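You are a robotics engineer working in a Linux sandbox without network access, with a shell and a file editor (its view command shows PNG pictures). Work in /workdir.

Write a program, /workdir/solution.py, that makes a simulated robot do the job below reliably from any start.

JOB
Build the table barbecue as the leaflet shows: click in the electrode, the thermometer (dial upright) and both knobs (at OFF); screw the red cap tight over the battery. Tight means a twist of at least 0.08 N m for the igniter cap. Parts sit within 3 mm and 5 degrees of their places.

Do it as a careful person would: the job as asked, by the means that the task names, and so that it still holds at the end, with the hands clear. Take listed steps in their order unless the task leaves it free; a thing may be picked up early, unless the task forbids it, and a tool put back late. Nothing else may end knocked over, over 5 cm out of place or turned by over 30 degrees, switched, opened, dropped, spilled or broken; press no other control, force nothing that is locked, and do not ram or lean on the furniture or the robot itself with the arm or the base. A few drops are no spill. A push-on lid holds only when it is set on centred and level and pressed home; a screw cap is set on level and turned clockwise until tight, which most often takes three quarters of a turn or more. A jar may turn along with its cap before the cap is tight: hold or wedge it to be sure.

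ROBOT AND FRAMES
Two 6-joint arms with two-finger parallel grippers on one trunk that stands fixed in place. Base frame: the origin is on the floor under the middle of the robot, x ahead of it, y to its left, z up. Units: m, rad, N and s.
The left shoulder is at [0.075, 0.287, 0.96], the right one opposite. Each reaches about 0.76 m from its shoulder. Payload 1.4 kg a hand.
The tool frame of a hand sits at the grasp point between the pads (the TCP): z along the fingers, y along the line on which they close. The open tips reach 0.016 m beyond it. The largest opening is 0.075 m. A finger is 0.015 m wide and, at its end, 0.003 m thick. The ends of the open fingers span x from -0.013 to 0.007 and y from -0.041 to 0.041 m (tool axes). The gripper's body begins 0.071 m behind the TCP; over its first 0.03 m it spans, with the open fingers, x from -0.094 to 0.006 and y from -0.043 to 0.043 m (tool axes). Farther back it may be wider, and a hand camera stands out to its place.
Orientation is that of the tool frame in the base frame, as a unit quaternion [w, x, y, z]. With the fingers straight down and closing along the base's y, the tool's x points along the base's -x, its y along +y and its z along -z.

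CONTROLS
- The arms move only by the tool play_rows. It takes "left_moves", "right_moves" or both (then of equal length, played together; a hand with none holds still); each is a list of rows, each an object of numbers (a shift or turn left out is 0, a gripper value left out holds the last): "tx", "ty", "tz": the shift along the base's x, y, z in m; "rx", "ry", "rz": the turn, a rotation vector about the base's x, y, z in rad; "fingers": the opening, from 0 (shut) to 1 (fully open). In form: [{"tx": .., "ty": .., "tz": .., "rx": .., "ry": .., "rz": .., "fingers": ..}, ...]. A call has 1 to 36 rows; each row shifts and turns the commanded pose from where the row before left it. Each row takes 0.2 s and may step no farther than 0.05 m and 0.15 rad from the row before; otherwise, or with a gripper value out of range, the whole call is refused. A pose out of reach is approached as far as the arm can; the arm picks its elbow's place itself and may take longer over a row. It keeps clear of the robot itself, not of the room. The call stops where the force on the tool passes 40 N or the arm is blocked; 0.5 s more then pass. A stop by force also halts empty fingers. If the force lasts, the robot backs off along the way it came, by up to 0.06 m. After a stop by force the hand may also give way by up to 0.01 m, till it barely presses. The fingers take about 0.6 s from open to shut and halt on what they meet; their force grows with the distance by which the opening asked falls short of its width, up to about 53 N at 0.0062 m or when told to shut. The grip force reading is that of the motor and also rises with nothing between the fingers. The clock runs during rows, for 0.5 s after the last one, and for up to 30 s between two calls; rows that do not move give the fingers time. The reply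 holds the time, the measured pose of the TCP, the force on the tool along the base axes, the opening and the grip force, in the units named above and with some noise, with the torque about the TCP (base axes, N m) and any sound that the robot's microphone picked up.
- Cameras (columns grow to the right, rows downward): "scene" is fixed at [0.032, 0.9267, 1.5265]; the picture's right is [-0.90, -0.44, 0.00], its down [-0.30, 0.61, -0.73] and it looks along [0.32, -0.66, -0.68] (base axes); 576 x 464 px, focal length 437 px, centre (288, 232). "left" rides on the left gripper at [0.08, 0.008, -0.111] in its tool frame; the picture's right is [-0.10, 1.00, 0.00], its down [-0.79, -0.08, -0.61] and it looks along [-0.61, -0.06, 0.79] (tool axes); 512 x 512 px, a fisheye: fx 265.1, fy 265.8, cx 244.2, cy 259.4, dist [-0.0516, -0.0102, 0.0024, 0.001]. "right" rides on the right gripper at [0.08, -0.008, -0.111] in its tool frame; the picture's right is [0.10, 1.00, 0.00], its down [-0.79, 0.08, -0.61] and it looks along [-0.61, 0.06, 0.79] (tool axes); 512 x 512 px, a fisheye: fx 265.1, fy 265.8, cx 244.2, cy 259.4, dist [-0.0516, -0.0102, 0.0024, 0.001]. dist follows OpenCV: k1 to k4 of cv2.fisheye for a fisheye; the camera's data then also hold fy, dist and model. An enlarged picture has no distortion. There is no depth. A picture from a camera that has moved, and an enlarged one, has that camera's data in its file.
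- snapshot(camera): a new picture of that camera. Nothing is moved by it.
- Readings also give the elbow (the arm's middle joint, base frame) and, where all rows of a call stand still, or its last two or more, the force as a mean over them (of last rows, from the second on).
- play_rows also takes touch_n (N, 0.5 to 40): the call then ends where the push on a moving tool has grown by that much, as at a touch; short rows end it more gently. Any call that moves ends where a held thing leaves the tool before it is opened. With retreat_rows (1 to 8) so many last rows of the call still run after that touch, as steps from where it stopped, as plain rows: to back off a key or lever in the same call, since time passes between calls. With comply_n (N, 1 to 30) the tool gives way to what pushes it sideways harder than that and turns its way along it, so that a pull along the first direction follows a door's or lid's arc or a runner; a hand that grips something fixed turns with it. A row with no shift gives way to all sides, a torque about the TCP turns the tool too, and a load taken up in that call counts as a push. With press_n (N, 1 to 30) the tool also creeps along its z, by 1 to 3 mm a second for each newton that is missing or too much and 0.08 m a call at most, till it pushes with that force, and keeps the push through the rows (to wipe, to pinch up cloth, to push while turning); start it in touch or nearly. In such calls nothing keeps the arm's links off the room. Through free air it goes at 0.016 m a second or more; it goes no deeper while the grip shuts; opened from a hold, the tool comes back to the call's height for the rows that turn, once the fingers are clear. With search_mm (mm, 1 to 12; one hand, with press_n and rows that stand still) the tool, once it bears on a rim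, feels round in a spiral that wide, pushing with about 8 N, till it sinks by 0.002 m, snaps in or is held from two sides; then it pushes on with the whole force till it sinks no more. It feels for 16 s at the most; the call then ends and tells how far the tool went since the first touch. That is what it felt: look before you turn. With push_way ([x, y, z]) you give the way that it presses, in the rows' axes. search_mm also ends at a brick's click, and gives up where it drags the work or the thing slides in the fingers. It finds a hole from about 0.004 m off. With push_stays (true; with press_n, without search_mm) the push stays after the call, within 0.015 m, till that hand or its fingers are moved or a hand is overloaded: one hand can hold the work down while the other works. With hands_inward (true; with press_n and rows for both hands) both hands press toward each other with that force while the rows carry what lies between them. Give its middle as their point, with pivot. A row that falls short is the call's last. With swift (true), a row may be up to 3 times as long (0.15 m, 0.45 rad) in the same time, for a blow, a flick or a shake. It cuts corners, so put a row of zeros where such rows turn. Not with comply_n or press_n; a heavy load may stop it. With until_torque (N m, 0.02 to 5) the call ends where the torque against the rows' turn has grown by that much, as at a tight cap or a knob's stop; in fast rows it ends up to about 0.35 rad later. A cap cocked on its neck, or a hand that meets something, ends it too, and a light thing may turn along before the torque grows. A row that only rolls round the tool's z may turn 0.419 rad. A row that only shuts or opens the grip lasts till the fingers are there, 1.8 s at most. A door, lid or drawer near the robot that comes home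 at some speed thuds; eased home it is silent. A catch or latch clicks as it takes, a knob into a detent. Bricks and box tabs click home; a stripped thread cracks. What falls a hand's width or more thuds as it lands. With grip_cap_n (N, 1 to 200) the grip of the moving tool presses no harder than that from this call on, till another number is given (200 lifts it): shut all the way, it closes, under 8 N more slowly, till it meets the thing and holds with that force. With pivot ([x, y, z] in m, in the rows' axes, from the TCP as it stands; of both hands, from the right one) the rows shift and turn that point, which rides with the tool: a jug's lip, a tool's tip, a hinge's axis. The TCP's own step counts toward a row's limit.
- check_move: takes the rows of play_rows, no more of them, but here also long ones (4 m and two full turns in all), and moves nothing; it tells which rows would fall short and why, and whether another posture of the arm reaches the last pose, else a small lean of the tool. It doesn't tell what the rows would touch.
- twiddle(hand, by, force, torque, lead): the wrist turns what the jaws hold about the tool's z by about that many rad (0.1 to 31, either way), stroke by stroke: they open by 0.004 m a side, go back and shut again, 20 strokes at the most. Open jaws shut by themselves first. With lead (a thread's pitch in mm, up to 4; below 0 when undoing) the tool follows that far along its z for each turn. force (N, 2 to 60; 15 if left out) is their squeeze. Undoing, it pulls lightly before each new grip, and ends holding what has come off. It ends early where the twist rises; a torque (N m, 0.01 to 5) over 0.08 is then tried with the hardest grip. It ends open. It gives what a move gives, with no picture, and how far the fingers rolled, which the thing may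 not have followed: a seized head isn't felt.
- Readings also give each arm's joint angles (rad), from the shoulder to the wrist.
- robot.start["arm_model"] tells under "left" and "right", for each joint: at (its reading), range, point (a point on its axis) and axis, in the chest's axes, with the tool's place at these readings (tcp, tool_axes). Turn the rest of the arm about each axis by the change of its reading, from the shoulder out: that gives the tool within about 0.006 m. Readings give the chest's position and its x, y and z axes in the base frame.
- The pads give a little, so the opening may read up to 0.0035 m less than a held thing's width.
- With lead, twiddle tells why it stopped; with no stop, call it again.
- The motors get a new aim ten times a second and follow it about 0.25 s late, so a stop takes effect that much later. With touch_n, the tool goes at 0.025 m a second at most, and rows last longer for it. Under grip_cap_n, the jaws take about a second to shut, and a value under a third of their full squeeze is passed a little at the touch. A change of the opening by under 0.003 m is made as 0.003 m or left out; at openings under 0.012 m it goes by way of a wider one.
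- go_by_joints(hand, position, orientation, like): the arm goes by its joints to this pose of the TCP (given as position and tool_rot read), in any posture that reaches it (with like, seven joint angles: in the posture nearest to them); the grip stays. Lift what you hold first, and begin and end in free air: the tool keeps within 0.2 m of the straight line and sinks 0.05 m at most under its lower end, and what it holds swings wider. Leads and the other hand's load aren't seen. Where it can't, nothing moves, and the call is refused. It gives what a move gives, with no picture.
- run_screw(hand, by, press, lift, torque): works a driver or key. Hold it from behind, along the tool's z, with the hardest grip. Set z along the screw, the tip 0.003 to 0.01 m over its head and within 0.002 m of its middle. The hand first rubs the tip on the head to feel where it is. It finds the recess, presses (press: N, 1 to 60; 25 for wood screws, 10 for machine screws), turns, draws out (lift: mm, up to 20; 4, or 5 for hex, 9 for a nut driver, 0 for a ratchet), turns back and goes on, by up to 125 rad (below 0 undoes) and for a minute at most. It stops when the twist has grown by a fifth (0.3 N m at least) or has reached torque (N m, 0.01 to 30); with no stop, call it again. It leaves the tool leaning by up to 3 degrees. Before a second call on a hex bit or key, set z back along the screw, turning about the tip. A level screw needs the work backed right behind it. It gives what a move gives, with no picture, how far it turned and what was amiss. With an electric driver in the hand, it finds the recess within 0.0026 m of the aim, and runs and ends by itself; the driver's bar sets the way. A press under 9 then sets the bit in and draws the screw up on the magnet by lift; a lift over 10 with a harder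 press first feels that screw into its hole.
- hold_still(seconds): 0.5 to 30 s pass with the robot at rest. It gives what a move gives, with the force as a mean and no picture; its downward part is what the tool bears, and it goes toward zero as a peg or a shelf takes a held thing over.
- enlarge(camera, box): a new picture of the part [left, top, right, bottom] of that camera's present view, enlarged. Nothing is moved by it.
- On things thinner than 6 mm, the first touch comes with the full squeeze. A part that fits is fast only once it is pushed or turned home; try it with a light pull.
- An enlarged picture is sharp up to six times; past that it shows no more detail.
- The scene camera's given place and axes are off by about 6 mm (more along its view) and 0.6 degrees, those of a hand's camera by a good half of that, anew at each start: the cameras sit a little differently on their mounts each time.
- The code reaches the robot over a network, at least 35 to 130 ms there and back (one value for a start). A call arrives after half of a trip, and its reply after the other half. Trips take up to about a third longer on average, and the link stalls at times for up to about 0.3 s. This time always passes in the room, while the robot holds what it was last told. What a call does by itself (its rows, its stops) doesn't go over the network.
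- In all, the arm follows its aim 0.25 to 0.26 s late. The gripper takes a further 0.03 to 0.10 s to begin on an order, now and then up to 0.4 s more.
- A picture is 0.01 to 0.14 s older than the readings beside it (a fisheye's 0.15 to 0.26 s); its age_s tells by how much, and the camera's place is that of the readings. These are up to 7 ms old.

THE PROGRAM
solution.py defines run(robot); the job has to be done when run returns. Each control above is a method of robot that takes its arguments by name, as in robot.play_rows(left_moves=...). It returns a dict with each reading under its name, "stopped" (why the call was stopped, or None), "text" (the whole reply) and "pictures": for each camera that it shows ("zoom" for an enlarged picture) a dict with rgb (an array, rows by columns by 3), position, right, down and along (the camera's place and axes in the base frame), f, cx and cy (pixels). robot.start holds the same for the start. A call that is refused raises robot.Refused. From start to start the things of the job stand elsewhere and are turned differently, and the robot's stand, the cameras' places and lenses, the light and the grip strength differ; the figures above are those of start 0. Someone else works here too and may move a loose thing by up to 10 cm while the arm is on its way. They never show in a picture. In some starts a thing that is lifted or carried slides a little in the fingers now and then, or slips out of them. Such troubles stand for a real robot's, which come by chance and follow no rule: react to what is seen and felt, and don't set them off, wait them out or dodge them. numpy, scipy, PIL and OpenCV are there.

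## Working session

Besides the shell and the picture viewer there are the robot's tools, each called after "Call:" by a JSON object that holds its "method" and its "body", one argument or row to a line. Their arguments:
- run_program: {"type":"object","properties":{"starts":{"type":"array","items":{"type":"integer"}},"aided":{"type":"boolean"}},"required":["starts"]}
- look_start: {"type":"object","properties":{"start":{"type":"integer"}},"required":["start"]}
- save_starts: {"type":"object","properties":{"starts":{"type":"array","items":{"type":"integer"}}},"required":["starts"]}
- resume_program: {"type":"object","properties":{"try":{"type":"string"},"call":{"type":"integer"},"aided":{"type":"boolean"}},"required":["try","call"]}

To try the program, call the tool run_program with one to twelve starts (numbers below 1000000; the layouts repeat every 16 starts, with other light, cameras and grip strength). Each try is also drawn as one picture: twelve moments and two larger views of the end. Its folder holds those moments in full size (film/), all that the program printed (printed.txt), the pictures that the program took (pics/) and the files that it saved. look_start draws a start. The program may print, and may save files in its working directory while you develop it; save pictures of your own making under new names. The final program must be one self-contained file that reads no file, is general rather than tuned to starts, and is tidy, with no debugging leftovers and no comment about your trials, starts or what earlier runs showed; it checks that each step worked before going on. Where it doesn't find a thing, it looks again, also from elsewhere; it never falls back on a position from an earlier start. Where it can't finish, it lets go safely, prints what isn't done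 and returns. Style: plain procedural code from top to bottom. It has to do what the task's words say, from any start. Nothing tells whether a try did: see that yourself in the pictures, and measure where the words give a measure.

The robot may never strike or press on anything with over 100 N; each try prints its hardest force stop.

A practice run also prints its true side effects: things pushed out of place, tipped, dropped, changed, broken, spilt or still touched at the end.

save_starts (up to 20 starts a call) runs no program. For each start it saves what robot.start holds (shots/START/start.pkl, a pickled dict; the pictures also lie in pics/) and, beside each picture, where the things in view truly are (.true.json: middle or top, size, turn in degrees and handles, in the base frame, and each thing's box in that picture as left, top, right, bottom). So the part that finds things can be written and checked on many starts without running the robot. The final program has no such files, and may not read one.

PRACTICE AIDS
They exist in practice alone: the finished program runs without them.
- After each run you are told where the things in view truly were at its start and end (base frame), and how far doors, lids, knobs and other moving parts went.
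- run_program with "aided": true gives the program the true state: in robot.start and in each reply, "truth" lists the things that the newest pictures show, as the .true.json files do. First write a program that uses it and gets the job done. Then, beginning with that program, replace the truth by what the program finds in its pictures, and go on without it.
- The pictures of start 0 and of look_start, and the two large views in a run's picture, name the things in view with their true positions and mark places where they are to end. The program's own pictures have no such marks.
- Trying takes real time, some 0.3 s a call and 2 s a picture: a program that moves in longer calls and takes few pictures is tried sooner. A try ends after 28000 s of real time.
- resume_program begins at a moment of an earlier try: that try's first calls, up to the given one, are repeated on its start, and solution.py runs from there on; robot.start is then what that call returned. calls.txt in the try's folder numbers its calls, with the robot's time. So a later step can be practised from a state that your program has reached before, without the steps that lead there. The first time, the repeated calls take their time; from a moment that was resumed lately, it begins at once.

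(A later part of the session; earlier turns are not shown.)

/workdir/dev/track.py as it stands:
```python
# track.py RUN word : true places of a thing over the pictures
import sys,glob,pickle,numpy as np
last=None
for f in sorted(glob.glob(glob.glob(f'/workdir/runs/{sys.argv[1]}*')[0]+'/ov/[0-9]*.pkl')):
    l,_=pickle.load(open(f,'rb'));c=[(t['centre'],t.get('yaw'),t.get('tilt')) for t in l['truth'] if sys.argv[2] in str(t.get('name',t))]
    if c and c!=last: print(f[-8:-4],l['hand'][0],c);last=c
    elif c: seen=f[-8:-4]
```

```bash
cd /workdir && W=180 ./lg 050_start64 845 1030 | grep -v "friction\|stand now\|cand\| > \|home_in\|TRAVEL\|see firebox\|see stand" | head -60; python dev/track.py 050_start64 battery | head -20 | cut -c1-100
```

```text
 845 1372 see battery 845 Z True 0.74 163 -0.3 -0.5 -3.8 |-0.1 0.4 -4.0
 849 1377 lower 3 calls [-0.7 -0.5 10.4] -> [-0.3 -0.4 -0.4] rot [-0.2 0.5 0.4]
 850 1379 TROUBLE take the fingers missed it
 850 1379 PRINT battery: the fingers missed it
 850 1379 RECOVER battery
 850 1379 BACK_OFF right
 856 1389 CHECK_LAYER grate
 857 1389 see grate 1 857 W True 0.75 613 0.2 -0.1 0.0 |-0.1 0.1 -0.1
 857 1389 see grate 2 857 W True 0.67 647 -0.1 0.1 -0.3 |-0.1 0.1 -0.1
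 857 1389 TAKE battery right cost 4.3
 860 1400 see battery 860 W True 0.72 142 -2.9 1.2 -3.9 |0.0 -0.0 0.9
 861 1400 see battery 861 Z True 0.73 164 -0.0 -0.3 -0.0 |-0.0 0.2 0.5
 864 1404 see battery 864 Z True 0.75 161 0.4 -0.9 -1.9 |-0.1 0.4 1.0
 868 1409 lower 4 calls [-0.8 -0.1 12.5] -> [-1.9 -0.5 -5.1] rot [-0.3 0.3 -0.6]
 872 1414 see battery 872 Z True 0.84 127 -0.4 0.6 -0.8 |0.2 1.6 -2.9
 872 1414 held 3.7 0.6 1.5 |2.3 1.9 1.8
 872 1414 SAVE took battery real 1145
 872 1414 FEED_IN battery roll 0
 876 1424 see battery 876 W True 0.73 119 0.5 0.8 -0.3 |-0.0 0.0 0.5
 876 1424 SEAT battery believed -0.5 -0.7 73.6 |-0.0 -0.5 1.0 true [-0.5 -2.2 72.] tilt 1 yaw -22
 879 1426 see battery 879 Z True 0.76 127 -0.1 -0.2 -0.0 |-0.6 0.3 0.1
 879 1426 SEAT battery believed 2.8 0.2 45.3 |-0.1 -1.0 -0.2 true [1.3 -0.1 44.] tilt 1 yaw -23
 881 1428 see battery 881 W True 0.80 118 0.3 0.5 -0.1 |0.0 0.0 0.3
 881 1428 SEAT battery believed 0.0 1.5 46.8 |0.2 -0.3 0.2 true [-0.8 0.8 46.] tilt 1 yaw -23
 884 1430 see battery 884 Z True 0.76 128 -0.1 -0.1 -0.0 |-0.3 0.1 -0.1
 884 1430 SEAT battery believed -1.0 0.1 40.6 |0.1 -0.0 0.1 true [-0.8 -0.6 40.] tilt 2 yaw -23
 887 1432 see battery 887 W True 0.76 120 0.1 0.2 -0.1 |-0.0 0.0 -0.7
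 887 1432 SEAT battery believed 0.1 -0.1 37.9 |-0.1 0.1 -0.9 true [0.3 -1.6 37.] tilt 2 yaw -23
 890 1437 lower 3 calls [-0.1 -0.1 37.9] -> [0.7 3.4 39.5] rot [-0.8 -2.2 0.7]
 892 1437 see battery 892 Z True 0.76 127 -0.0 -0.0 0.0 |-0.1 0.0 -0.2
 892 1437 SEAT battery believed -2.7 1.3 39.0 |2.4 -0.9 0.6 true [-2.8 -1.2 38.] tilt 3 yaw -22
 895 1438 see battery 895 Z True 0.69 129 -0.1 -0.1 -0.0 |-0.2 0.1 0.1
 895 1438 SEAT battery believed -2.9 1.8 41.7 |2.5 -1.0 0.8 true [-2.8 -1.2 41.] tilt 3 yaw -22
 897 1440 see battery 897 W True 0.74 119 0.1 0.1 -0.0 |-0.0 -0.0 0.3
 897 1440 SEAT battery believed -0.1 0.3 38.5 |2.3 -1.4 1.0 true [-0.7 -2.1 38.] tilt 3 yaw -22
 915 1462 lower 18 calls [0.3 0.1 38.5] -> [2.6 1.3 -0.3] rot [-1.2 -2.4 0.5]
 917 1462 SEAT battery believed -1.6 1.8 -1.7 |2.7 -1.2 0.9 true [-0.8 -1.1 -4.] tilt 3 yaw -24
 917 1462 MAKE_FAST battery
 917 1462 LET_GO battery
 920 1468 CHECK_SEATED battery
 920 1468 CHECK_LAYER battery
 921 1468 see battery 921 W False 0.43 62 0.0 0.0 0.0 |-0.0 -0.0 0.0
 922 1468 see battery 922 Z True 0.49 64 -0.6 0.1 0.5 |0.5 -0.3 -0.0
 922 1468 SEAT battery believed -0.0 -0.4 0.2 |0.7 0.1 105.0 true [0.4 0.3 -0.] tilt 0 yaw 80
 922 1468 SAVE put battery real 1194
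 925 1474 see tent 2 925 W True 0.46 337 1.0 0.2 -1.0 |-0.3 -0.7 0.2
 925 1474 TAKE cap right cost 2.1
 927 1477 see cap 927 W True 0.86 109 -0.6 1.4 -0.1 |0.3 0.1 -0.0
 928 1477 see cap 928 Z True 0.77 168 0.0 0.1 0.1 |0.1 -0.0 -1.3
 928 1477 see thermometer 927 W True 0.59 181 0.0 -0.3 -0.7 |2.9 -0.3 -0.1
 933 1483 see cap 933 Z True 0.72 173 0.1 1.3 0.4 |0.2 -0.1 -0.6
 938 1489 lower 3 calls [0.2 -0.4 12.1] -> [0.8 0.7 0.2] rot [-0.5 1.4 1.3]
 942 1494 see cap 942 Z True 0.66 158 -0.2 0.1 0.2 |-0.0 -0.5 -0.4
 942 1494 held 0.9 0.2 -0.4 |0.3 -1.9 0.4
 942 1494 SAVE took cap real 1210
 942 1494 SET_DOWN cap table [290. -20. 0.]
 946 1503 see cap 946 W True 0.77 110 -0.2 0.1 -0.7 |-0.0 0.2 -0.0
 953 1513 lower 6 calls [-0. 1.9 15.9] -> [0.3 1.2 9.1] rot [-0.8 -0.1 -0.1]
 953 1513 LET_GO cap
 957 1518 see cap 957 W True 0.74 112 1.4 -0.6 -0.2 |0.1 0.3 0.4
0008 l [([0.724, -0.151, 0.765], -59.0, 0)]
0872 r [([0.726, -0.147, 0.799], -60.0, 0)]
0876 r [([0.388, 0.212, 0.902], -11.0, 1)]
0878 r [([0.39, 0.21, 0.874], -12.0, 1)]
0881 r [([0.391, 0.212, 0.876], -12.0, 1)]
0883 r [([0.39, 0.212, 0.87], -12.0, 2)]
0887 r [([0.389, 0.211, 0.867], -12.0, 2)]
0891 r [([0.39, 0.214, 0.868], -11.0, 3)]
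0894 r [([0.39, 0.214, 0.871], -11.0, 3)]
0897 r [([0.389, 0.212, 0.868], -11.0, 3)]
0916 r [([0.39, 0.212, 0.827], -13.0, 3)]
0917 r [([0.39, 0.212, 0.826], -13.0, 3)]
0921 r [([0.39, 0.211, 0.825], -14.0, 0)]
```

```bash
cd /workdir && W=180 ./lg 050_start66 520 1030 | grep -v "friction\|stand now\|cand\| > \|home_in\|TRAVEL\| see \|lower\|SEAT\|SAVE\|CHECK_\|TROUBLE\|BACK_OFF\|RECOVER" | head -70; ls runs/050_start66/ov/fallen*png
```

```text
 523 910 PLAN_FETCH tent 1
 527 922 marks thermometer 527 facing -0.03 peak 0.03 at 84
 527 922 marks thermometer 527 facing -0.02 peak 0.04 at 119
 528 922 marks thermometer 528 facing -0.01 peak 0.02 at 117
 528 922 marks thermometer 528 facing -0.03 peak 0.04 at 139
 529 922 marks thermometer 529 facing -0.03 peak 0.02 at 75
 529 922 marks thermometer 529 facing -0.01 peak 0.03 at 127
 529 922 TAKE tent 1 right cost 2.1
 543 942 held -3.0 0.1 -0.7 |1.1 -0.9 -0.2
 543 942 SET_DOWN tent 1 table [390. 5. -0.]
 549 951 LET_GO tent 1
 554 956 LOSE tent 1
 554 956 PRINT tent: it is not where it was
 560 964 SEARCH ['firebox']
 560 964 FIND_FALLEN tent 1
 570 999 fallen tent 1 m 0.93 r 1.41 pool 18 at [388.6 3.3 764.] tilt 8 true [([0.588, 0.061, 0.751], 0), ([0.388, 0.004, 0.761], 8), ([0.749, -0.113, 0.751], 0)]
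 570 999 PLAN_FETCH tent 1
 570 999 TAKE tent 1 left cost 0.1
 586 1042 held -2.9 0.0 -0.6 |0.3 -1.3 0.3
 586 1042 FEED_IN tent 1 roll 0
 618 1079 MAKE_FAST tent 1
 618 1079 LET_GO tent 1
 626 1092 marks thermometer 626 facing -0.03 peak 0.01 at 72
 626 1092 marks thermometer 626 facing -0.01 peak 0.02 at 64
 627 1092 marks thermometer 627 facing -0.03 peak 0.01 at 178
 627 1092 marks thermometer 627 facing 0.09 peak 0.08 at 117
 627 1092 marks thermometer 627 facing -0.01 peak 0.01 at 42
 628 1092 marks thermometer 628 facing -0.04 peak 0.01 at -59
 628 1092 marks thermometer 628 facing -0.04 peak 0.01 at -154
 628 1092 marks thermometer 628 facing 0.09 peak 0.06 at -82
 628 1092 TAKE tent 2 left cost 6.6
 645 1114 held -0.1 0.2 -0.5 |0.0 -0.1 0.3
 645 1114 SET_DOWN tent 2 table [390. 5. -0.]
 651 1123 LET_GO tent 2
 656 1127 LOSE tent 2
 656 1127 PRINT tent: it is not where it was
 662 1136 SEARCH ['firebox']
 666 1138 marks thermometer 666 facing -0.02 peak 0.01 at 138
 666 1138 marks thermometer 666 facing 0.06 peak 0.04 at -121
 666 1138 marks thermometer 666 facing 0.07 peak 0.06 at -177
 666 1138 marks thermometer 666 facing -0.29 peak 0.07 at -2
 667 1138 marks thermometer 667 facing -0.02 peak 0.03 at 177
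 667 1138 marks thermometer 667 facing -0.02 peak 0.01 at 106
 667 1138 marks thermometer 667 facing 0.07 peak 0.07 at 154
 668 1138 marks thermometer 668 facing -0.03 peak 0.06 at -53
 668 1138 marks thermometer 668 facing -0.03 peak 0.01 at 168
 668 1138 TRUE tent [397. 0. 0.] tilt 16
 668 1138 TRUE thermometer [420. -47. 36.] tilt 180
 668 1138 TAKE tent 2 left cost 2.1
 690 1171 held 3.8 -0.7 -9.0 |1.4 0.5 0.2
 690 1171 FEED_IN tent 2 roll 0
 858 1389 PRINT tent: out of reach
 862 1398 marks thermometer 862 facing -0.17 peak 0.02 at -34
 862 1398 marks thermometer 862 facing -0.87 peak 0.03 at -108
 862 1398 marks thermometer 862 facing -0.03 peak 0.09 at 7
 862 1398 marks thermometer 862 facing 0.00 peak 0.05 at -134
 863 1398 marks thermometer 863 facing 0.00 peak 0.01 at -49
 863 1398 marks thermometer 863 facing -0.00 peak 0.01 at -44
 863 1398 marks thermometer 863 facing -0.82 peak 0.04 at -7
 863 1398 marks thermometer 863 facing 0.72 peak 0.09 at 50
 864 1398 marks thermometer 864 facing -0.65 peak 0.04 at -3
 865 1398 SET_DOWN tent 2 table [417. 54.7 20.1]
 872 1421 LOSE tent 2
 872 1421 PRINT tent: it slipped out
 872 1421 SEARCH ['firebox']
 872 1421 FIND_FALLEN tent 2
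 881 1451 fallen tent 2 m 1.10 r 1.58 pool 18 at [421.7 60.4 751.6] tilt 1 true [([0.422, 0.06, 0.751], 0), ([0.536, 0.251, 0.823], 0), ([0.749, -0.113, 0.751], 0)]
 881 1451 TAKE tent 2 left cost 4.6
 897 1503 held -1.1 0.1 -0.5 |-0.2 -0.2 0.2
 897 1503 FEED_IN tent 2 roll 0
runs/050_start66/ov/fallen212.png
runs/050_start66/ov/fallen468.png
runs/050_start66/ov/fallen512.png
runs/050_start66/ov/fallen570.png
runs/050_start66/ov/fallen881.png
```

```bash
cd /workdir && W=150 ./lg 050_start66 0 1800 | grep "thermometer" | grep -v "marks\|SEAT" | awk '$1<880' | head -70; python dev/track.py 050_start66 thermometer | head -8 | cut -c1-100;  W=180 ./lg 050_start66 440 523 | grep -v "friction\|stand now\|cand\| > \|home_in\|TRAVEL\| see \|lower\|SEAT\|SAVE\|CHECK_\|TROUBLE\|BACK_OFF\|RECOVER\|marks"
```

```text
 15 20 cand thermometer 10 W m 0.45 s 0.44 c 0.03 b 0.48 v 0.90 err 78 173
 15 20 cand thermometer 10 W m 0.00 s 0.64 c -0.06 b -0.90 v 0.46 err 441 130
 15 20 cand thermometer 10 W m 0.24 s 0.58 c -0.34 b -0.66 v 0.87 err 463 85
 20 46 cand thermometer 19 W m 0.40 s 0.41 c -0.03 b 0.44 v 1.00 err 61 174
 20 46 cand thermometer 19 W m 0.40 s 0.45 c 0.07 b -0.25 v 0.90 err 122 88
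 20 46 cand thermometer 19 W m 0.38 s 0.51 c -0.01 b -0.43 v 0.97 err 249 91
 28 59 cand thermometer 25 W m -0.18 s 0.12 c -0.77 b 0.22 v 0.99 err 95 179
 28 59 cand thermometer 25 W m 0.69 s 0.80 c -0.09 b -0.26 v 0.82 err 219 87
 29 59 cand thermometer 29 Z m 0.00 s 0.70 c -0.29 b 0.10 v 0.80 err 205 89
 29 59 cand thermometer 25 W m 0.31 s 0.53 c -0.09 b -0.59 v 1.00 err 221 90
 29 59 cand thermometer 25 W m 0.25 s 0.37 c -0.20 b -0.15 v 1.00 err 174 90
 36 72 cand thermometer 34 W m 0.47 s 0.50 c 0.25 b -0.45 v 1.00 err 773 97
 36 72 cand thermometer 34 W m 0.62 s 0.58 c 0.14 b -0.08 v 1.00 err 635 96
 37 72 cand thermometer 37 Z m 0.48 s 0.43 c 0.14 b -0.02 v 1.00 err 635 97
 37 72 cand thermometer 34 W m 0.51 s 0.50 c 0.13 b -0.13 v 1.00 err 671 91
 38 72 cand thermometer 38 Z m 0.36 s 0.32 c 0.11 b -0.00 v 1.00 err 671 98
 41 84 cand thermometer 41 W m 0.40 s 0.38 c 0.09 b -0.05 v 1.00 err 684 84
 41 84 cand thermometer 41 W m 0.39 s 0.38 c 0.24 b -0.26 v 1.00 err 839 6
 41 84 cand thermometer 41 W m 0.38 s 0.38 c 0.15 b -0.19 v 1.00 err 668 90
 50 99 cand thermometer 47 W m 0.29 s 0.34 c 0.36 b -0.65 v 1.00 err 412 9
 50 99 cand thermometer 47 W m 0.39 s 0.48 c 0.36 b -0.80 v 1.00 err 477 125
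 50 99 cand thermometer 47 W m 0.54 s 0.58 c 0.24 b -0.44 v 1.00 err 489 67
 51 99 cand thermometer 51 Z m 0.50 s 0.56 c 0.23 b -0.49 v 1.00 err 486 63
 54 110 cand thermometer 53 W m 0.00 s 0.29 c -0.70 b 0.13 v 0.33 err 159 175
 54 110 cand thermometer 53 W m 0.54 s 0.47 c 0.30 b -0.16 v 1.00 err 355 85
 55 110 cand thermometer 55 Z m 0.54 s 0.55 c 0.35 b -0.51 v 1.00 err 363 87
 55 110 cand thermometer 53 W m 0.53 s 0.46 c 0.30 b -0.17 v 1.00 err 386 90
 56 110 cand thermometer 56 Z m 0.35 s 0.28 c 0.29 b -0.16 v 1.00 err 386 87
 56 110 cand thermometer 53 W m 0.47 s 0.40 c 0.20 b -0.04 v 1.00 err 253 93
 58 116 cand thermometer 58 W m -0.00 s 0.00 c -1.00 b -1.00 v 0.00 err 154 180
 58 116 cand thermometer 58 W m 0.88 s 0.84 c 0.09 b 0.63 v 1.00 err 20 3
 59 116 cand thermometer 59 Z m 0.82 s 0.80 c 0.06 b 0.27 v 1.00 err 22 1
 61 120 see thermometer 61 W True 0.74 81 -0.4 -1.4 -1.1 |-0.2 -0.3 -0.6
 64 124 FOUND firebox 3/1; hood 1/0; grate 1 3/0; tent 1 3/0; tent 2 2/0; rack nan/nan; burner 1 5/0; burner 2 3/0; cup 1/0; thermometer 4/1; knob 1 5
 68 137 see thermometer 68 W True 0.71 89 -1.3 -1.5 1.6 |0.4 -0.0 -0.1
 188 316 see thermometer 187 W True 0.71 90 3.2 -1.5 -0.2 |-1.7 -2.6 -0.1
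 205 341 see thermometer 205 W True 0.65 94 -4.1 2.0 2.6 |-0.1 0.6 0.4
 211 360 see thermometer 211 W True 0.70 90 -0.1 -0.8 0.1 |0.4 -0.2 -0.1
 215 375 see thermometer 214 W True 0.63 86 0.8 -0.1 0.2 |0.3 0.2 -0.1
 266 447 see thermometer 266 W True 0.70 94 0.1 -1.2 0.3 |0.2 0.1 -0.1
 300 486 see thermometer 299 W True 0.68 168 1.2 -0.2 0.8 |0.5 0.2 -0.3
 306 497 see thermometer 305 W True 0.67 149 0.1 -0.4 0.5 |0.3 0.3 -0.5
 357 564 see thermometer 357 W True 0.72 95 -0.0 0.2 -0.0 |0.1 0.1 -0.0
 388 602 see thermometer 387 W True 0.64 173 0.3 -0.4 0.2 |0.2 -0.2 -0.4
 394 617 see thermometer 393 W True 0.62 144 -0.3 0.3 -0.6 |-0.2 0.3 -0.0
 504 833 see thermometer 504 W True 0.47 114 3.7 7.8 2.7 |-1.0 -0.4 0.4
 507 847 see thermometer 507 W True 0.51 93 -2.2 -0.7 0.9 |-8.9 -0.3 -0.4
 510 861 see thermometer 510 W False 0.42 87 0.0 -0.0 0.0 |0.0 -0.0 0.0
 511 861 see thermometer 511 Z False 0.36 146 0.0 -0.0 0.0 |0.0 -0.0 0.0
 511 861 LOSE thermometer
 514 891 cand thermometer 514 W m -0.09 s 0.19 c -0.63 b -0.11 v 0.90 err 154 177
 514 891 cand thermometer 514 W m 0.23 s 0.31 c -0.21 b 0.43 v 0.98 err 138 95
 514 891 cand thermometer 514 W m 0.00 s 0.46 c 0.04 b -0.32 v 0.68 err 191 82
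 514 891 cand thermometer 514 W m 0.41 s 0.54 c -0.11 b -0.26 v 1.00 err 194 96
 514 891 TRUE thermometer [428. -26. 36.] tilt 180
 516 896 cand thermometer 516 W m -0.12 s 0.18 c -0.76 b 0.51 v 1.00 err 148 179
 516 896 cand thermometer 516 W m 0.40 s 0.39 c 0.28 b -0.36 v 0.99 err 404 2
 516 896 cand thermometer 516 W m 0.40 s 0.42 c 0.26 b -0.42 v 1.00 err 170 89
 516 896 cand thermometer 516 W m 0.41 s 0.46 c 0.17 b -0.41 v 0.80 err 381 88
 516 896 TRUE thermometer [428. -26. 36.] tilt 180
 518 902 cand thermometer 518 W m -0.15 s 0.26 c -0.62 b -0.55 v 0.99 err 150 174
 518 902 cand thermometer 518 W m 0.46 s 0.48 c -0.01 b -0.06 v 0.95 err 210 132
 518 902 cand thermometer 518 W m 0.35 s 0.51 c 0.27 b -0.89 v 0.99 err 232 131
 518 902 cand thermometer 518 W m 0.51 s 0.64 c 0.19 b -0.69 v 1.00 err 241 91
 519 902 cand thermometer 519 Z m 0.26 s 0.44 c 0.04 b -0.65 v 1.00 err 209 93
 519 902 TRUE thermometer [428. -26. 36.] tilt 180
 519 902 FIND_FALLEN thermometer
 526 922 cand thermometer 526 W m -0.15 s 0.15 c -0.76 b 0.51 v 1.00 err 152 172
 526 922 cand thermometer 526 W m 0.70 s 0.62 c 0.24 b -0.04 v 1.00 err 238 94
 527 922 cand thermometer 527 Z m 0.55 s 0.48 c 0.18 b -0.01 v 1.00 err 238 95
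0010 l [([0.433, -0.032, 0.758], -31.0, 180)]
0504 l [([0.428, -0.026, 0.758], -29.0, 180)]
0553 r [([0.429, -0.025, 0.758], -29.0, 180)]
0586 l [([0.43, -0.024, 0.758], -30.0, 180)]
0647 l [([0.414, -0.038, 0.758], -24.0, 180)]
0655 l [([0.42, -0.047, 0.758], -26.0, 180)]
0690 l [([0.421, -0.047, 0.758], -26.0, 180)]
1659 l [([0.42, -0.054, 0.786], -26.0, 179)]
 455 703 held -0.3 -0.2 -0.1 |0.4 0.3 0.3
 455 703 FEED_IN tent 1 roll 0
 456 705 INJECT tent 1 held at [565.3 -22. 874.]
 458 711 LOSE tent 1
 458 711 PRINT tent: it slipped out
 459 712 SEARCH ['firebox']
 459 712 FIND_FALLEN tent 1
 468 742 fallen tent 1 m 1.08 r 1.64 pool 18 at [588.8 12.4 749.3] tilt 155 true [([0.588, 0.061, 0.751], 0), ([0.588, 0.012, 0.75], 154), ([0.749, -0.113, 0.751], 0)]
 468 742 PLAN_FETCH tent 1
 468 742 TAKE tent 1 left cost 6.2
 484 792 held 1.3 -0.2 -2.5 |0.7 -0.6 -0.2
 484 792 SET_DOWN tent 1 table [459.2 -23.5 64.3]
 497 820 LET_GO tent 1
 500 825 LOSE tent 1
 500 825 SEARCH ['firebox']
 500 825 FIND_FALLEN tent 1
 511 861 LOSE thermometer
 512 861 fallen tent 1 m 1.09 r 1.50 pool 18 at [431.7 -28.4 769.8] tilt 22 true [([0.588, 0.061, 0.751], 0), ([0.431, -0.028, 0.768], 22), ([0.749, -0.113, 0.751], 0)]
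 512 861 SEARCH ['firebox']
 514 891 TRUE tent [431. -28. 3.] tilt 22
 514 891 TRUE thermometer [428. -26. 36.] tilt 180
 516 896 TRUE tent [431. -28. 3.] tilt 22
 516 896 TRUE thermometer [428. -26. 36.] tilt 180
 519 902 TRUE tent [431. -28. 3.] tilt 22
 519 902 TRUE thermometer [428. -26. 36.] tilt 180
 519 902 FIND_FALLEN thermometer
 523 910 PLAN_FETCH tent 1
```

```bash
cd /workdir; wc -l src/*.py
```

```text
   109 src/a_base.py
   110 src/b_mesh.py
   247 src/c_models.py
   192 src/d_fit.py
    85 src/e_arm.py
   225 src/f_world.py
   275 src/g_motion.py
   167 src/h_sight.py
   409 src/i_find.py
   128 src/i_gone.py
   320 src/j_plan.py
   314 src/k_handle.py
   101 src/l_turn.py
   238 src/m_job.py
  2920 total
```

```bash
cd /workdir; cat src/a_base.py src/g_motion.py
```

```text
"""Builds the table barbecue with two soft arms, guided by the hand cameras."""
import collections
import functools
import itertools

import cv2
import numpy as np
from scipy.spatial import ConvexHull, cKDTree
from scipy.spatial.transform import Rotation

cv2.setNumThreads(1)
MM = 0.001
DEG = np.pi / 180
UP = np.array([0.0, 0.0, 1.0])

# ---------------------------------------------------------------- poses


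def rot_x(a):
    c, s = np.cos(a), np.sin(a)
    return np.array([[1, 0, 0], [0, c, -s], [0, s, c]])


def rot_y(a):
    c, s = np.cos(a), np.sin(a)
    return np.array([[c, 0, s], [0, 1, 0], [-s, 0, c]])


def rot_z(a):
    c, s = np.cos(a), np.sin(a)
    return np.array([[c, -s, 0], [s, c, 0], [0, 0, 1]])


def rot(vector):
    return cv2.Rodrigues(np.asarray(vector, float))[0]


def rotvec(R):
    return Rotation.from_matrix(R).as_rotvec()


def pose(R=np.eye(3), p=(0, 0, 0)):
    T = np.eye(4)
    T[:3, :3] = R
    T[:3, 3] = p
    return T


def shift(x, y, z):
    return pose(p=(x, y, z))


def spin(a):
    return pose(rot_z(a))


def raised(T, height):
    return shift(0, 0, height) @ T


def inverse(T):
    return np.linalg.inv(T)


def carry(T, points):
    """Points moved by a pose, or by each of a stack of poses."""
    moved = np.atleast_2d(points) @ np.swapaxes(T[..., :3, :3], -1, -2) + T[..., None, :3, 3]
    return moved if np.ndim(points) > 1 else moved[..., 0, :]


def nudge(T, step):
    """T shifted by step[:3] and turned by step[3:] about its origin, both in the outer axes."""
    return pose(rot(step[3:]) @ T[:3, :3], T[:3, 3] + step[:3])


def step_to(A, B):
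    """The step for which nudge(A, step) is B."""
    return np.r_[B[:3, 3] - A[:3, 3], rotvec(B[:3, :3] @ A[:3, :3].T)]


def skew(v):
    return np.array([[0, -v[2], v[1]], [v[2], 0, -v[0]], [-v[1], v[0], 0]])


def norm(v):
    return np.linalg.norm(v, axis=-1)


def unit(v):
    return v / (norm(v)[..., None] + 1e-12)


def wrap(a):
    return (a + np.pi) % (2 * np.pi) - np.pi


def yaw_of(T):
    return np.arctan2(T[1, 0] - T[0, 1], T[0, 0] + T[1, 1])


def tilt_of(T):
    return np.arccos(np.clip(T[..., 2, 2], -1, 1))


def pointing(yaw, pitch=0.0):
    """The tool's axes with the fingers down and the camera at the back of this heading, tipped ahead by pitch."""
    return rot_z(yaw) @ rot_y(-pitch) @ np.diag([-1.0, 1.0, -1.0])


# ---------------------------------------------------------------- moving an arm

RIG = {"heard": "", "surveyed": False, "daring": 0.0}
SLAB = shell([block(0, 0, 2000, 2000, -500, 0, "table")], 9000)
TRUNK = shell([block(30, 0, 135, 440, 760, 858, "hand"), block(-55, 0, 45, 45, 840, 1600, "hand")]
              + [lathe([(66, 840), (66, 1000)], "hand", 60, y, sides=12) for y in (-300, 300)], 9000)
CUPBOARD = shell([block(-107, -841, 160, 350, 453, 1200, "green"), block(-192, -841, 35, 330, 437, 453, "white"),
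                  block(-287, -841, 20, 60, 480, 650, "steel")], 9000)
UNKNOWN_ROOM = shell([block(830, -600, 500, 450, 1150, 2000, "table"), block(1000, 0, 550, 2000, 0, 2000, "table")], 9000)
TABLETOP = np.array([(x, y, 0) for x in (-0.497, 0.06) for y in (-0.5, 0.48)])
UNSEEN = 0.11
PARKED = {"left": pose(pointing(0.8), (0.22, 0.48, 0.97)), "right": pose(pointing(-0.8), (0.23, -0.49, 0.89))}


class Trouble(Exception):
    """A step did not go as planned."""


def call(control, **arguments):
    try:
        reply = getattr(RIG["robot"], control)(**arguments)
    except RIG["robot"].Refused as refusal:
        raise Trouble(f"the robot refused a move: {refusal}")
    note_readings(reply)
    RIG["heard"] += " " + (reply.get("heard") or "")
    return reply


def row_of(step):
    return dict(zip(("tx", "ty", "tz", "rx", "ry", "rz"), np.asarray(step, float).tolist()))


def play(hand, rows, **options):
    """Plays rows, in as many calls as it takes, and tells why they were stopped, if they were."""
    for first in range(0, len(rows), 36):
        stopped, load = call("play_rows", **{hand + "_moves": rows[first:first + 36]}, **options)["stopped"], load_of(hand)
        if stopped:
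            ARMS[hand]["heading"] = np.zeros(6)
        if load and ("left the tool" in (stopped or "") or ARMS[hand]["gap"] < NODES[load]["width"] - 6 * MM):
            lose(load, True)
            raise Trouble("it slipped out")
        if stopped:
            return stopped
    return None


def set_fingers(hand, gap, squeeze=200, wait=1):
    play(hand, [{"fingers": float(np.clip(gap / WIDEST, 0, 1))}] + [{}] * wait, grip_cap_n=squeeze)


def drive(hand, path, pace=1.0, wait=1, gap=None, **options):
    """Goes through these true joint angles; each joint is led by as much as its friction holds it back."""
    arm, commands = ARMS[hand], []
    heading, before = arm["heading"], arm["heading"]
    for k, q in enumerate(path):
        if k:
            ahead = path[min(k + 3, len(path) - 1)] - path[k - 1]
            heading = np.where(abs(ahead) > 0.3 * FRICTION, np.sign(ahead), heading)
        commands.append(forward(hand, q - joint_errors(hand, q)[0] + (heading - before) * arm["friction"]))
    arm["heading"] = heading
    rows, last = [], commands[0]
    for T, following in zip(commands[1:], commands[2:] + [None]):
        if following is None or row_share(step_to(last, following)) > pace:
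            step = step_to(last, T)
            count = 1 + int(row_share(step) / pace)
            rows += [row_of(step / count)] * count
            last = T
    if gap is not None:
        rows[0] = dict(rows[0], fingers=min(gap / WIDEST, 1.0))
    return play(hand, rows + [{}] * wait, **options)


def row_share(step):
    return max(norm(step[:3]) / 0.045, norm(step[3:]) / 0.14)


def straight(hand, aim):
    """The joint angles along a straight line of the tool."""
    start = where(hand)
    step = step_to(start, aim)
    path = joints_for(hand, np.array([nudge(start, step * t) for t in np.linspace(0, 1, 2 + int(4 * row_share(step)))]))
    if np.isnan(path).any():
        raise Trouble("out of reach")
    return path


def glide(hand, aim, pace=0.5, **options):
    return drive(hand, straight(hand, aim), pace, **options)


def offset_to(hand, aim, points):
    """The shift that takes the middle of these points of the tool to where the aim puts it."""
    return (carry(aim, points) - carry(where(hand), points)).mean(0)


def shove(hand, points, move, wrist=(0, 0, 0)):
    """A short move of these points of the tool by the three big joints, while the wrist's joints turn as given.

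    What a joint falls short by when it turns back teaches its friction."""
    arm, q = ARMS[hand], true_joints(hand)
    J = joint_motion(hand, q, carry(where(hand), points).mean(0))[:3]
    step = np.r_[np.linalg.solve(J[:, :3], move - J[:, 3:] @ wrist), wrist]
    heading, before, force = arm["heading"], arm["encoders"] + arm["lag"], arm["force"]
    drive(hand, [q, q + step], 0.4, 2)
    if norm(arm["force"] - force) < 6:
        short = (step - arm["encoders"] - arm["lag"] + before) * arm["heading"] * (arm["heading"] * heading < 0)
        arm["friction"] = np.clip(arm["friction"] + 0.2 * short, 0.2 * FRICTION, 3 * FRICTION)


def wrist_turns(hand, aim, lean, twist):
    """What the wrist's joints have to turn by, leaving out what is within this lean, or this twist about the vertical."""
    q = true_joints(hand)
    step = straight(hand, aim)[-1] - q
    left = np.r_[0, 0, 0, np.where(abs(step[3:5]) < lean * np.array([1, 0.6]), step[3:5], 0), 0]
    about_vertical = joint_motion(hand, q, aim[:3, 3])[5]
    if abs(about_vertical[5]) > 0.4:
        step[5] += about_vertical @ left / about_vertical[5]
    return (step - left)[3:] * (1, 1, abs(step[5]) > twist)


def home_in(hand, aim, points, tolerance, lean=2 * DEG, twist=1.5 * DEG, tries=6):
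    """Small corrections until the tool is at the aim; tells whether it was there already. Height counts less."""
    for turn in range(tries):
        move, wrist = offset_to(hand, aim, points), wrist_turns(hand, aim, lean, twist)
        if norm(move * (1, 1, 0.35)) < tolerance and not wrist.any():
            return turn == 0
        shove(hand, points, move * np.interp(norm(move), (MM, 4 * MM), (0.7, 0.95)), 0.9 * wrist)
    return False


def lower(hand, aim, points, stride=0.0025, up=UP):
    """Goes down in short strides that also take out the drift, till it is at the aim or comes to rest on something.

    The wrist, which sticks most, is kept still over the first of them."""
    arm, stalls, behind, spent = ARMS[hand], 0, 0.0, np.zeros(3)
    free, start = arm["force"] @ up + 3, -offset_to(hand, aim, points) @ up
    while stalls < 2 and arm["force"] @ up < free + 4:
        move = offset_to(hand, aim, points)
        height = -move @ up
        if height < 0.7 * MM:
            return
        down = min(stride, height + 0.5 * MM)
        aside = (np.clip(spent + 0.6 * (move + height * up), -3 * MM, 3 * MM) - spent) * (stalls == 0)
        spent += aside
        level = shift(*(height - down) * up) @ aim
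        wrist = wrist_turns(hand, level, 3 * DEG, 2 * DEG)
        bend = (straight(hand, level)[-1] - true_joints(hand))[3]
        if not wrist[0] and bend * arm["heading"][3] > 0 and height < start - 7 * MM:
            wrist[0] = np.clip(bend, -4.5 * down, 4.5 * down)
        shove(hand, points, aside - down * up, wrist)
        sunk = height + offset_to(hand, aim, points) @ up
        stalls = stalls + 1 if sunk < 0.4 * down else 0
        behind = max(behind + down - sunk, 0) * (sunk < 0.8 * down)
        if not behind:
            free = arm["force"] @ up
    if behind > 2 * MM:
        shove(hand, points, (behind - 2 * MM) * up)


def room_bodies():
    """The wall that the leaflet's stand is backed against, and the cupboard that hangs on it."""
    if not things("stand"):
        return [(UNKNOWN_ROOM, np.eye(4))]
    return [(SLAB, where("stand") @ pose(rot_y(-np.pi / 2), (0.055, 0, 0))), (CUPBOARD, where("stand"))]


def within_table(points):
    """How far these points lie inside the edge of the table."""
    local = carry(inverse(where("stand")), points)[..., :2]
    return np.minimum(local - TABLETOP[0, :2], TABLETOP[-1, :2] - local).min(-1)


def obstacles(*apart):
    """All that stands in the room, but for these things and what the hands carry."""
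    bodies = [(kind_of(name)["shell"], where(name)) for name in things() if name not in apart and not holder_of(name)]
    return bodies + room_bodies() + [(TRUNK, np.eye(4))] + [(SLAB, raised(where("table"), UNSEEN))] * (not RIG["surveyed"])


def hand_body(hand):
    return hand_at(ARMS[hand]["gap"])["shell"], where(hand)


def arm_dots(hand, postures):
    """Dots on the hand, on what it carries and round the wrist and the forearm, for each posture."""
    dots = hand_at(ARMS[hand]["gap"])["shell"]["dots"][::2]
    load = load_of(hand)
    if load:
        held = kind_of(load)["shell"]["dots"]
        dots = np.vstack([dots, carry(NODES[load]["T"], held[::1 + len(held) // 300])])
    ball = unit(np.array(list(itertools.product((-1, 0, 1), repeat=3)), float))[::2]
    result = []
    for q in postures:
        points, axes, T = arm_chain(hand, q)
        motor = points[4] - np.outer((0.03, 0.055), axes[4]) * SIDE[hand]
        result.append(np.vstack([carry(T, dots), forearm_points(hand, q), (motor[:, None] + 0.033 * ball).reshape(-1, 3)]))
    return np.array(result)


def route(hand, goal, margin):
    """Joint angles along a free way to this posture: direct, or else from two random trees that grow together."""
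    start = true_joints(hand)
    bodies = obstacles() + [(SLAB, where("table")), hand_body(other(hand))]
    reach = np.array([0.5, 0.5, 0.4, 0.25, 0.2, 0.15])
    ends = [(q, clearance(arm_dots(hand, [q]), bodies)[0]) for q in (start, goal)]

    def between(a, b):
        return np.linspace(a, b, 2 + int(norm((b - a) * reach) / 0.01))

    def free(postures, growth):
        needed = np.min([min(room * 0.75, room - MM) + growth * norm((postures - q) * reach) for q, room in ends], 0)
        return (clearance(arm_dots(hand, postures), bodies, margin + MM) >= np.minimum(needed, margin)).all()

    def open_way(a, b, growth=0.15):
        """Near its ends a way may be as tight as they are."""
        postures = between(a, b)[1:]
        return all(free(postures[k::4], growth) for k in (2, 0, 1, 3) if k < len(postures))

    def over(q, height):
        """A posture with the tool at least this high, drawn in towards the shoulder if it has to be."""
        T = forward(hand, q)
        inward = unit((arm_base(hand) - T[:3, 3]) * (1, 1, 0))
        ups = joints_for(hand, np.array([shift(*inward * d) @ raised(T, max(height - T[2, 3], 0)) for d in np.arange(8) / 100]))
        return ups[np.argmax(np.minimum(arm_room(hand, ups), 0.06))]

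    way = [start, goal] if open_way(start, goal) else None
    for height in table_height() + np.arange(0.06, 0.3, 0.02):
        a, b = over(start, height), over(goal, height)
        if not way and arm_room(hand, np.array([a, b])).min() > 0 and open_way(a, b):
            way = [start, a, b, goal] if open_way(start, a, 0.02) and open_way(b, goal, 0.02) else None
    pick = np.random.default_rng(0)
    trees = [[[start]], [[goal]]]
    for turn in range(500):
        if way:
            break
        own, far = trees[turn % 2], trees[1 - turn % 2]
        towards = start + pick.random() * (goal - start) + pick.standard_normal(6) * 0.5 - (0, 0.3, 0, 0, 0, 0)
        branch = min(own, key=lambda chain: norm((chain[-1] - towards) * reach))
        step = towards - branch[-1]
        q = branch[-1] + step * min(1, pick.choice((0.02, 0.06, 0.15)) / norm(step * reach))
        if arm_room(hand, q) > 0.04 and open_way(branch[-1], q):
            own.append(branch + [q])
            facing = min(far, key=lambda chain: norm((chain[-1] - q) * reach))
            if open_way(q, facing[-1]):
                way = (own[-1] + facing[::-1])[::-1 if turn % 2 else 1]
    if not way:
        if margin < 0.01:
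            raise Trouble("no free way")
        return route(hand, goal, margin * 0.6)
    legs, k = [], 0
    while k < len(way) - 1:
        last = next(j for j in range(len(way) - 1, k, -1) if j == k + 1 or open_way(way[k], way[j]))
        legs.append(between(way[k], way[last]))
        k = last
    return legs


def arm_room(hand, q):
    return joint_room(q - ARMS[hand]["errors"][ZEROS])


def travel(hand, aim, alone=True, gap=None):
    """Takes the tool to a pose in free air; the other arm first gets out of the way. A heavy load makes the arm sag."""
    if alone and norm(where(other(hand))[:3, 3] - PARKED[other(hand)][:3, 3]) > 0.04:
        travel(other(hand), PARKED[other(hand)], False)
    goal, load = joints_for(hand, aim), load_of(hand)
    if arm_room(hand, goal) < 0:
        raise Trouble("out of reach")
    legs = route(hand, goal, 0.035 if load and (load == "hood" or NODES[load]["astray"]) else 0.02)
    for leg in legs:
        if drive(hand, np.vstack([true_joints(hand), leg[1:]]), 0.6 if load else 0.9, 3 if leg is legs[-1] else 1, gap):
            raise Trouble("the arm met something on its way")
    if row_share(step_to(where(hand), aim)) > (0.9 if load == "hood" else 0.6):
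        raise Trouble("the arm fell short")
```

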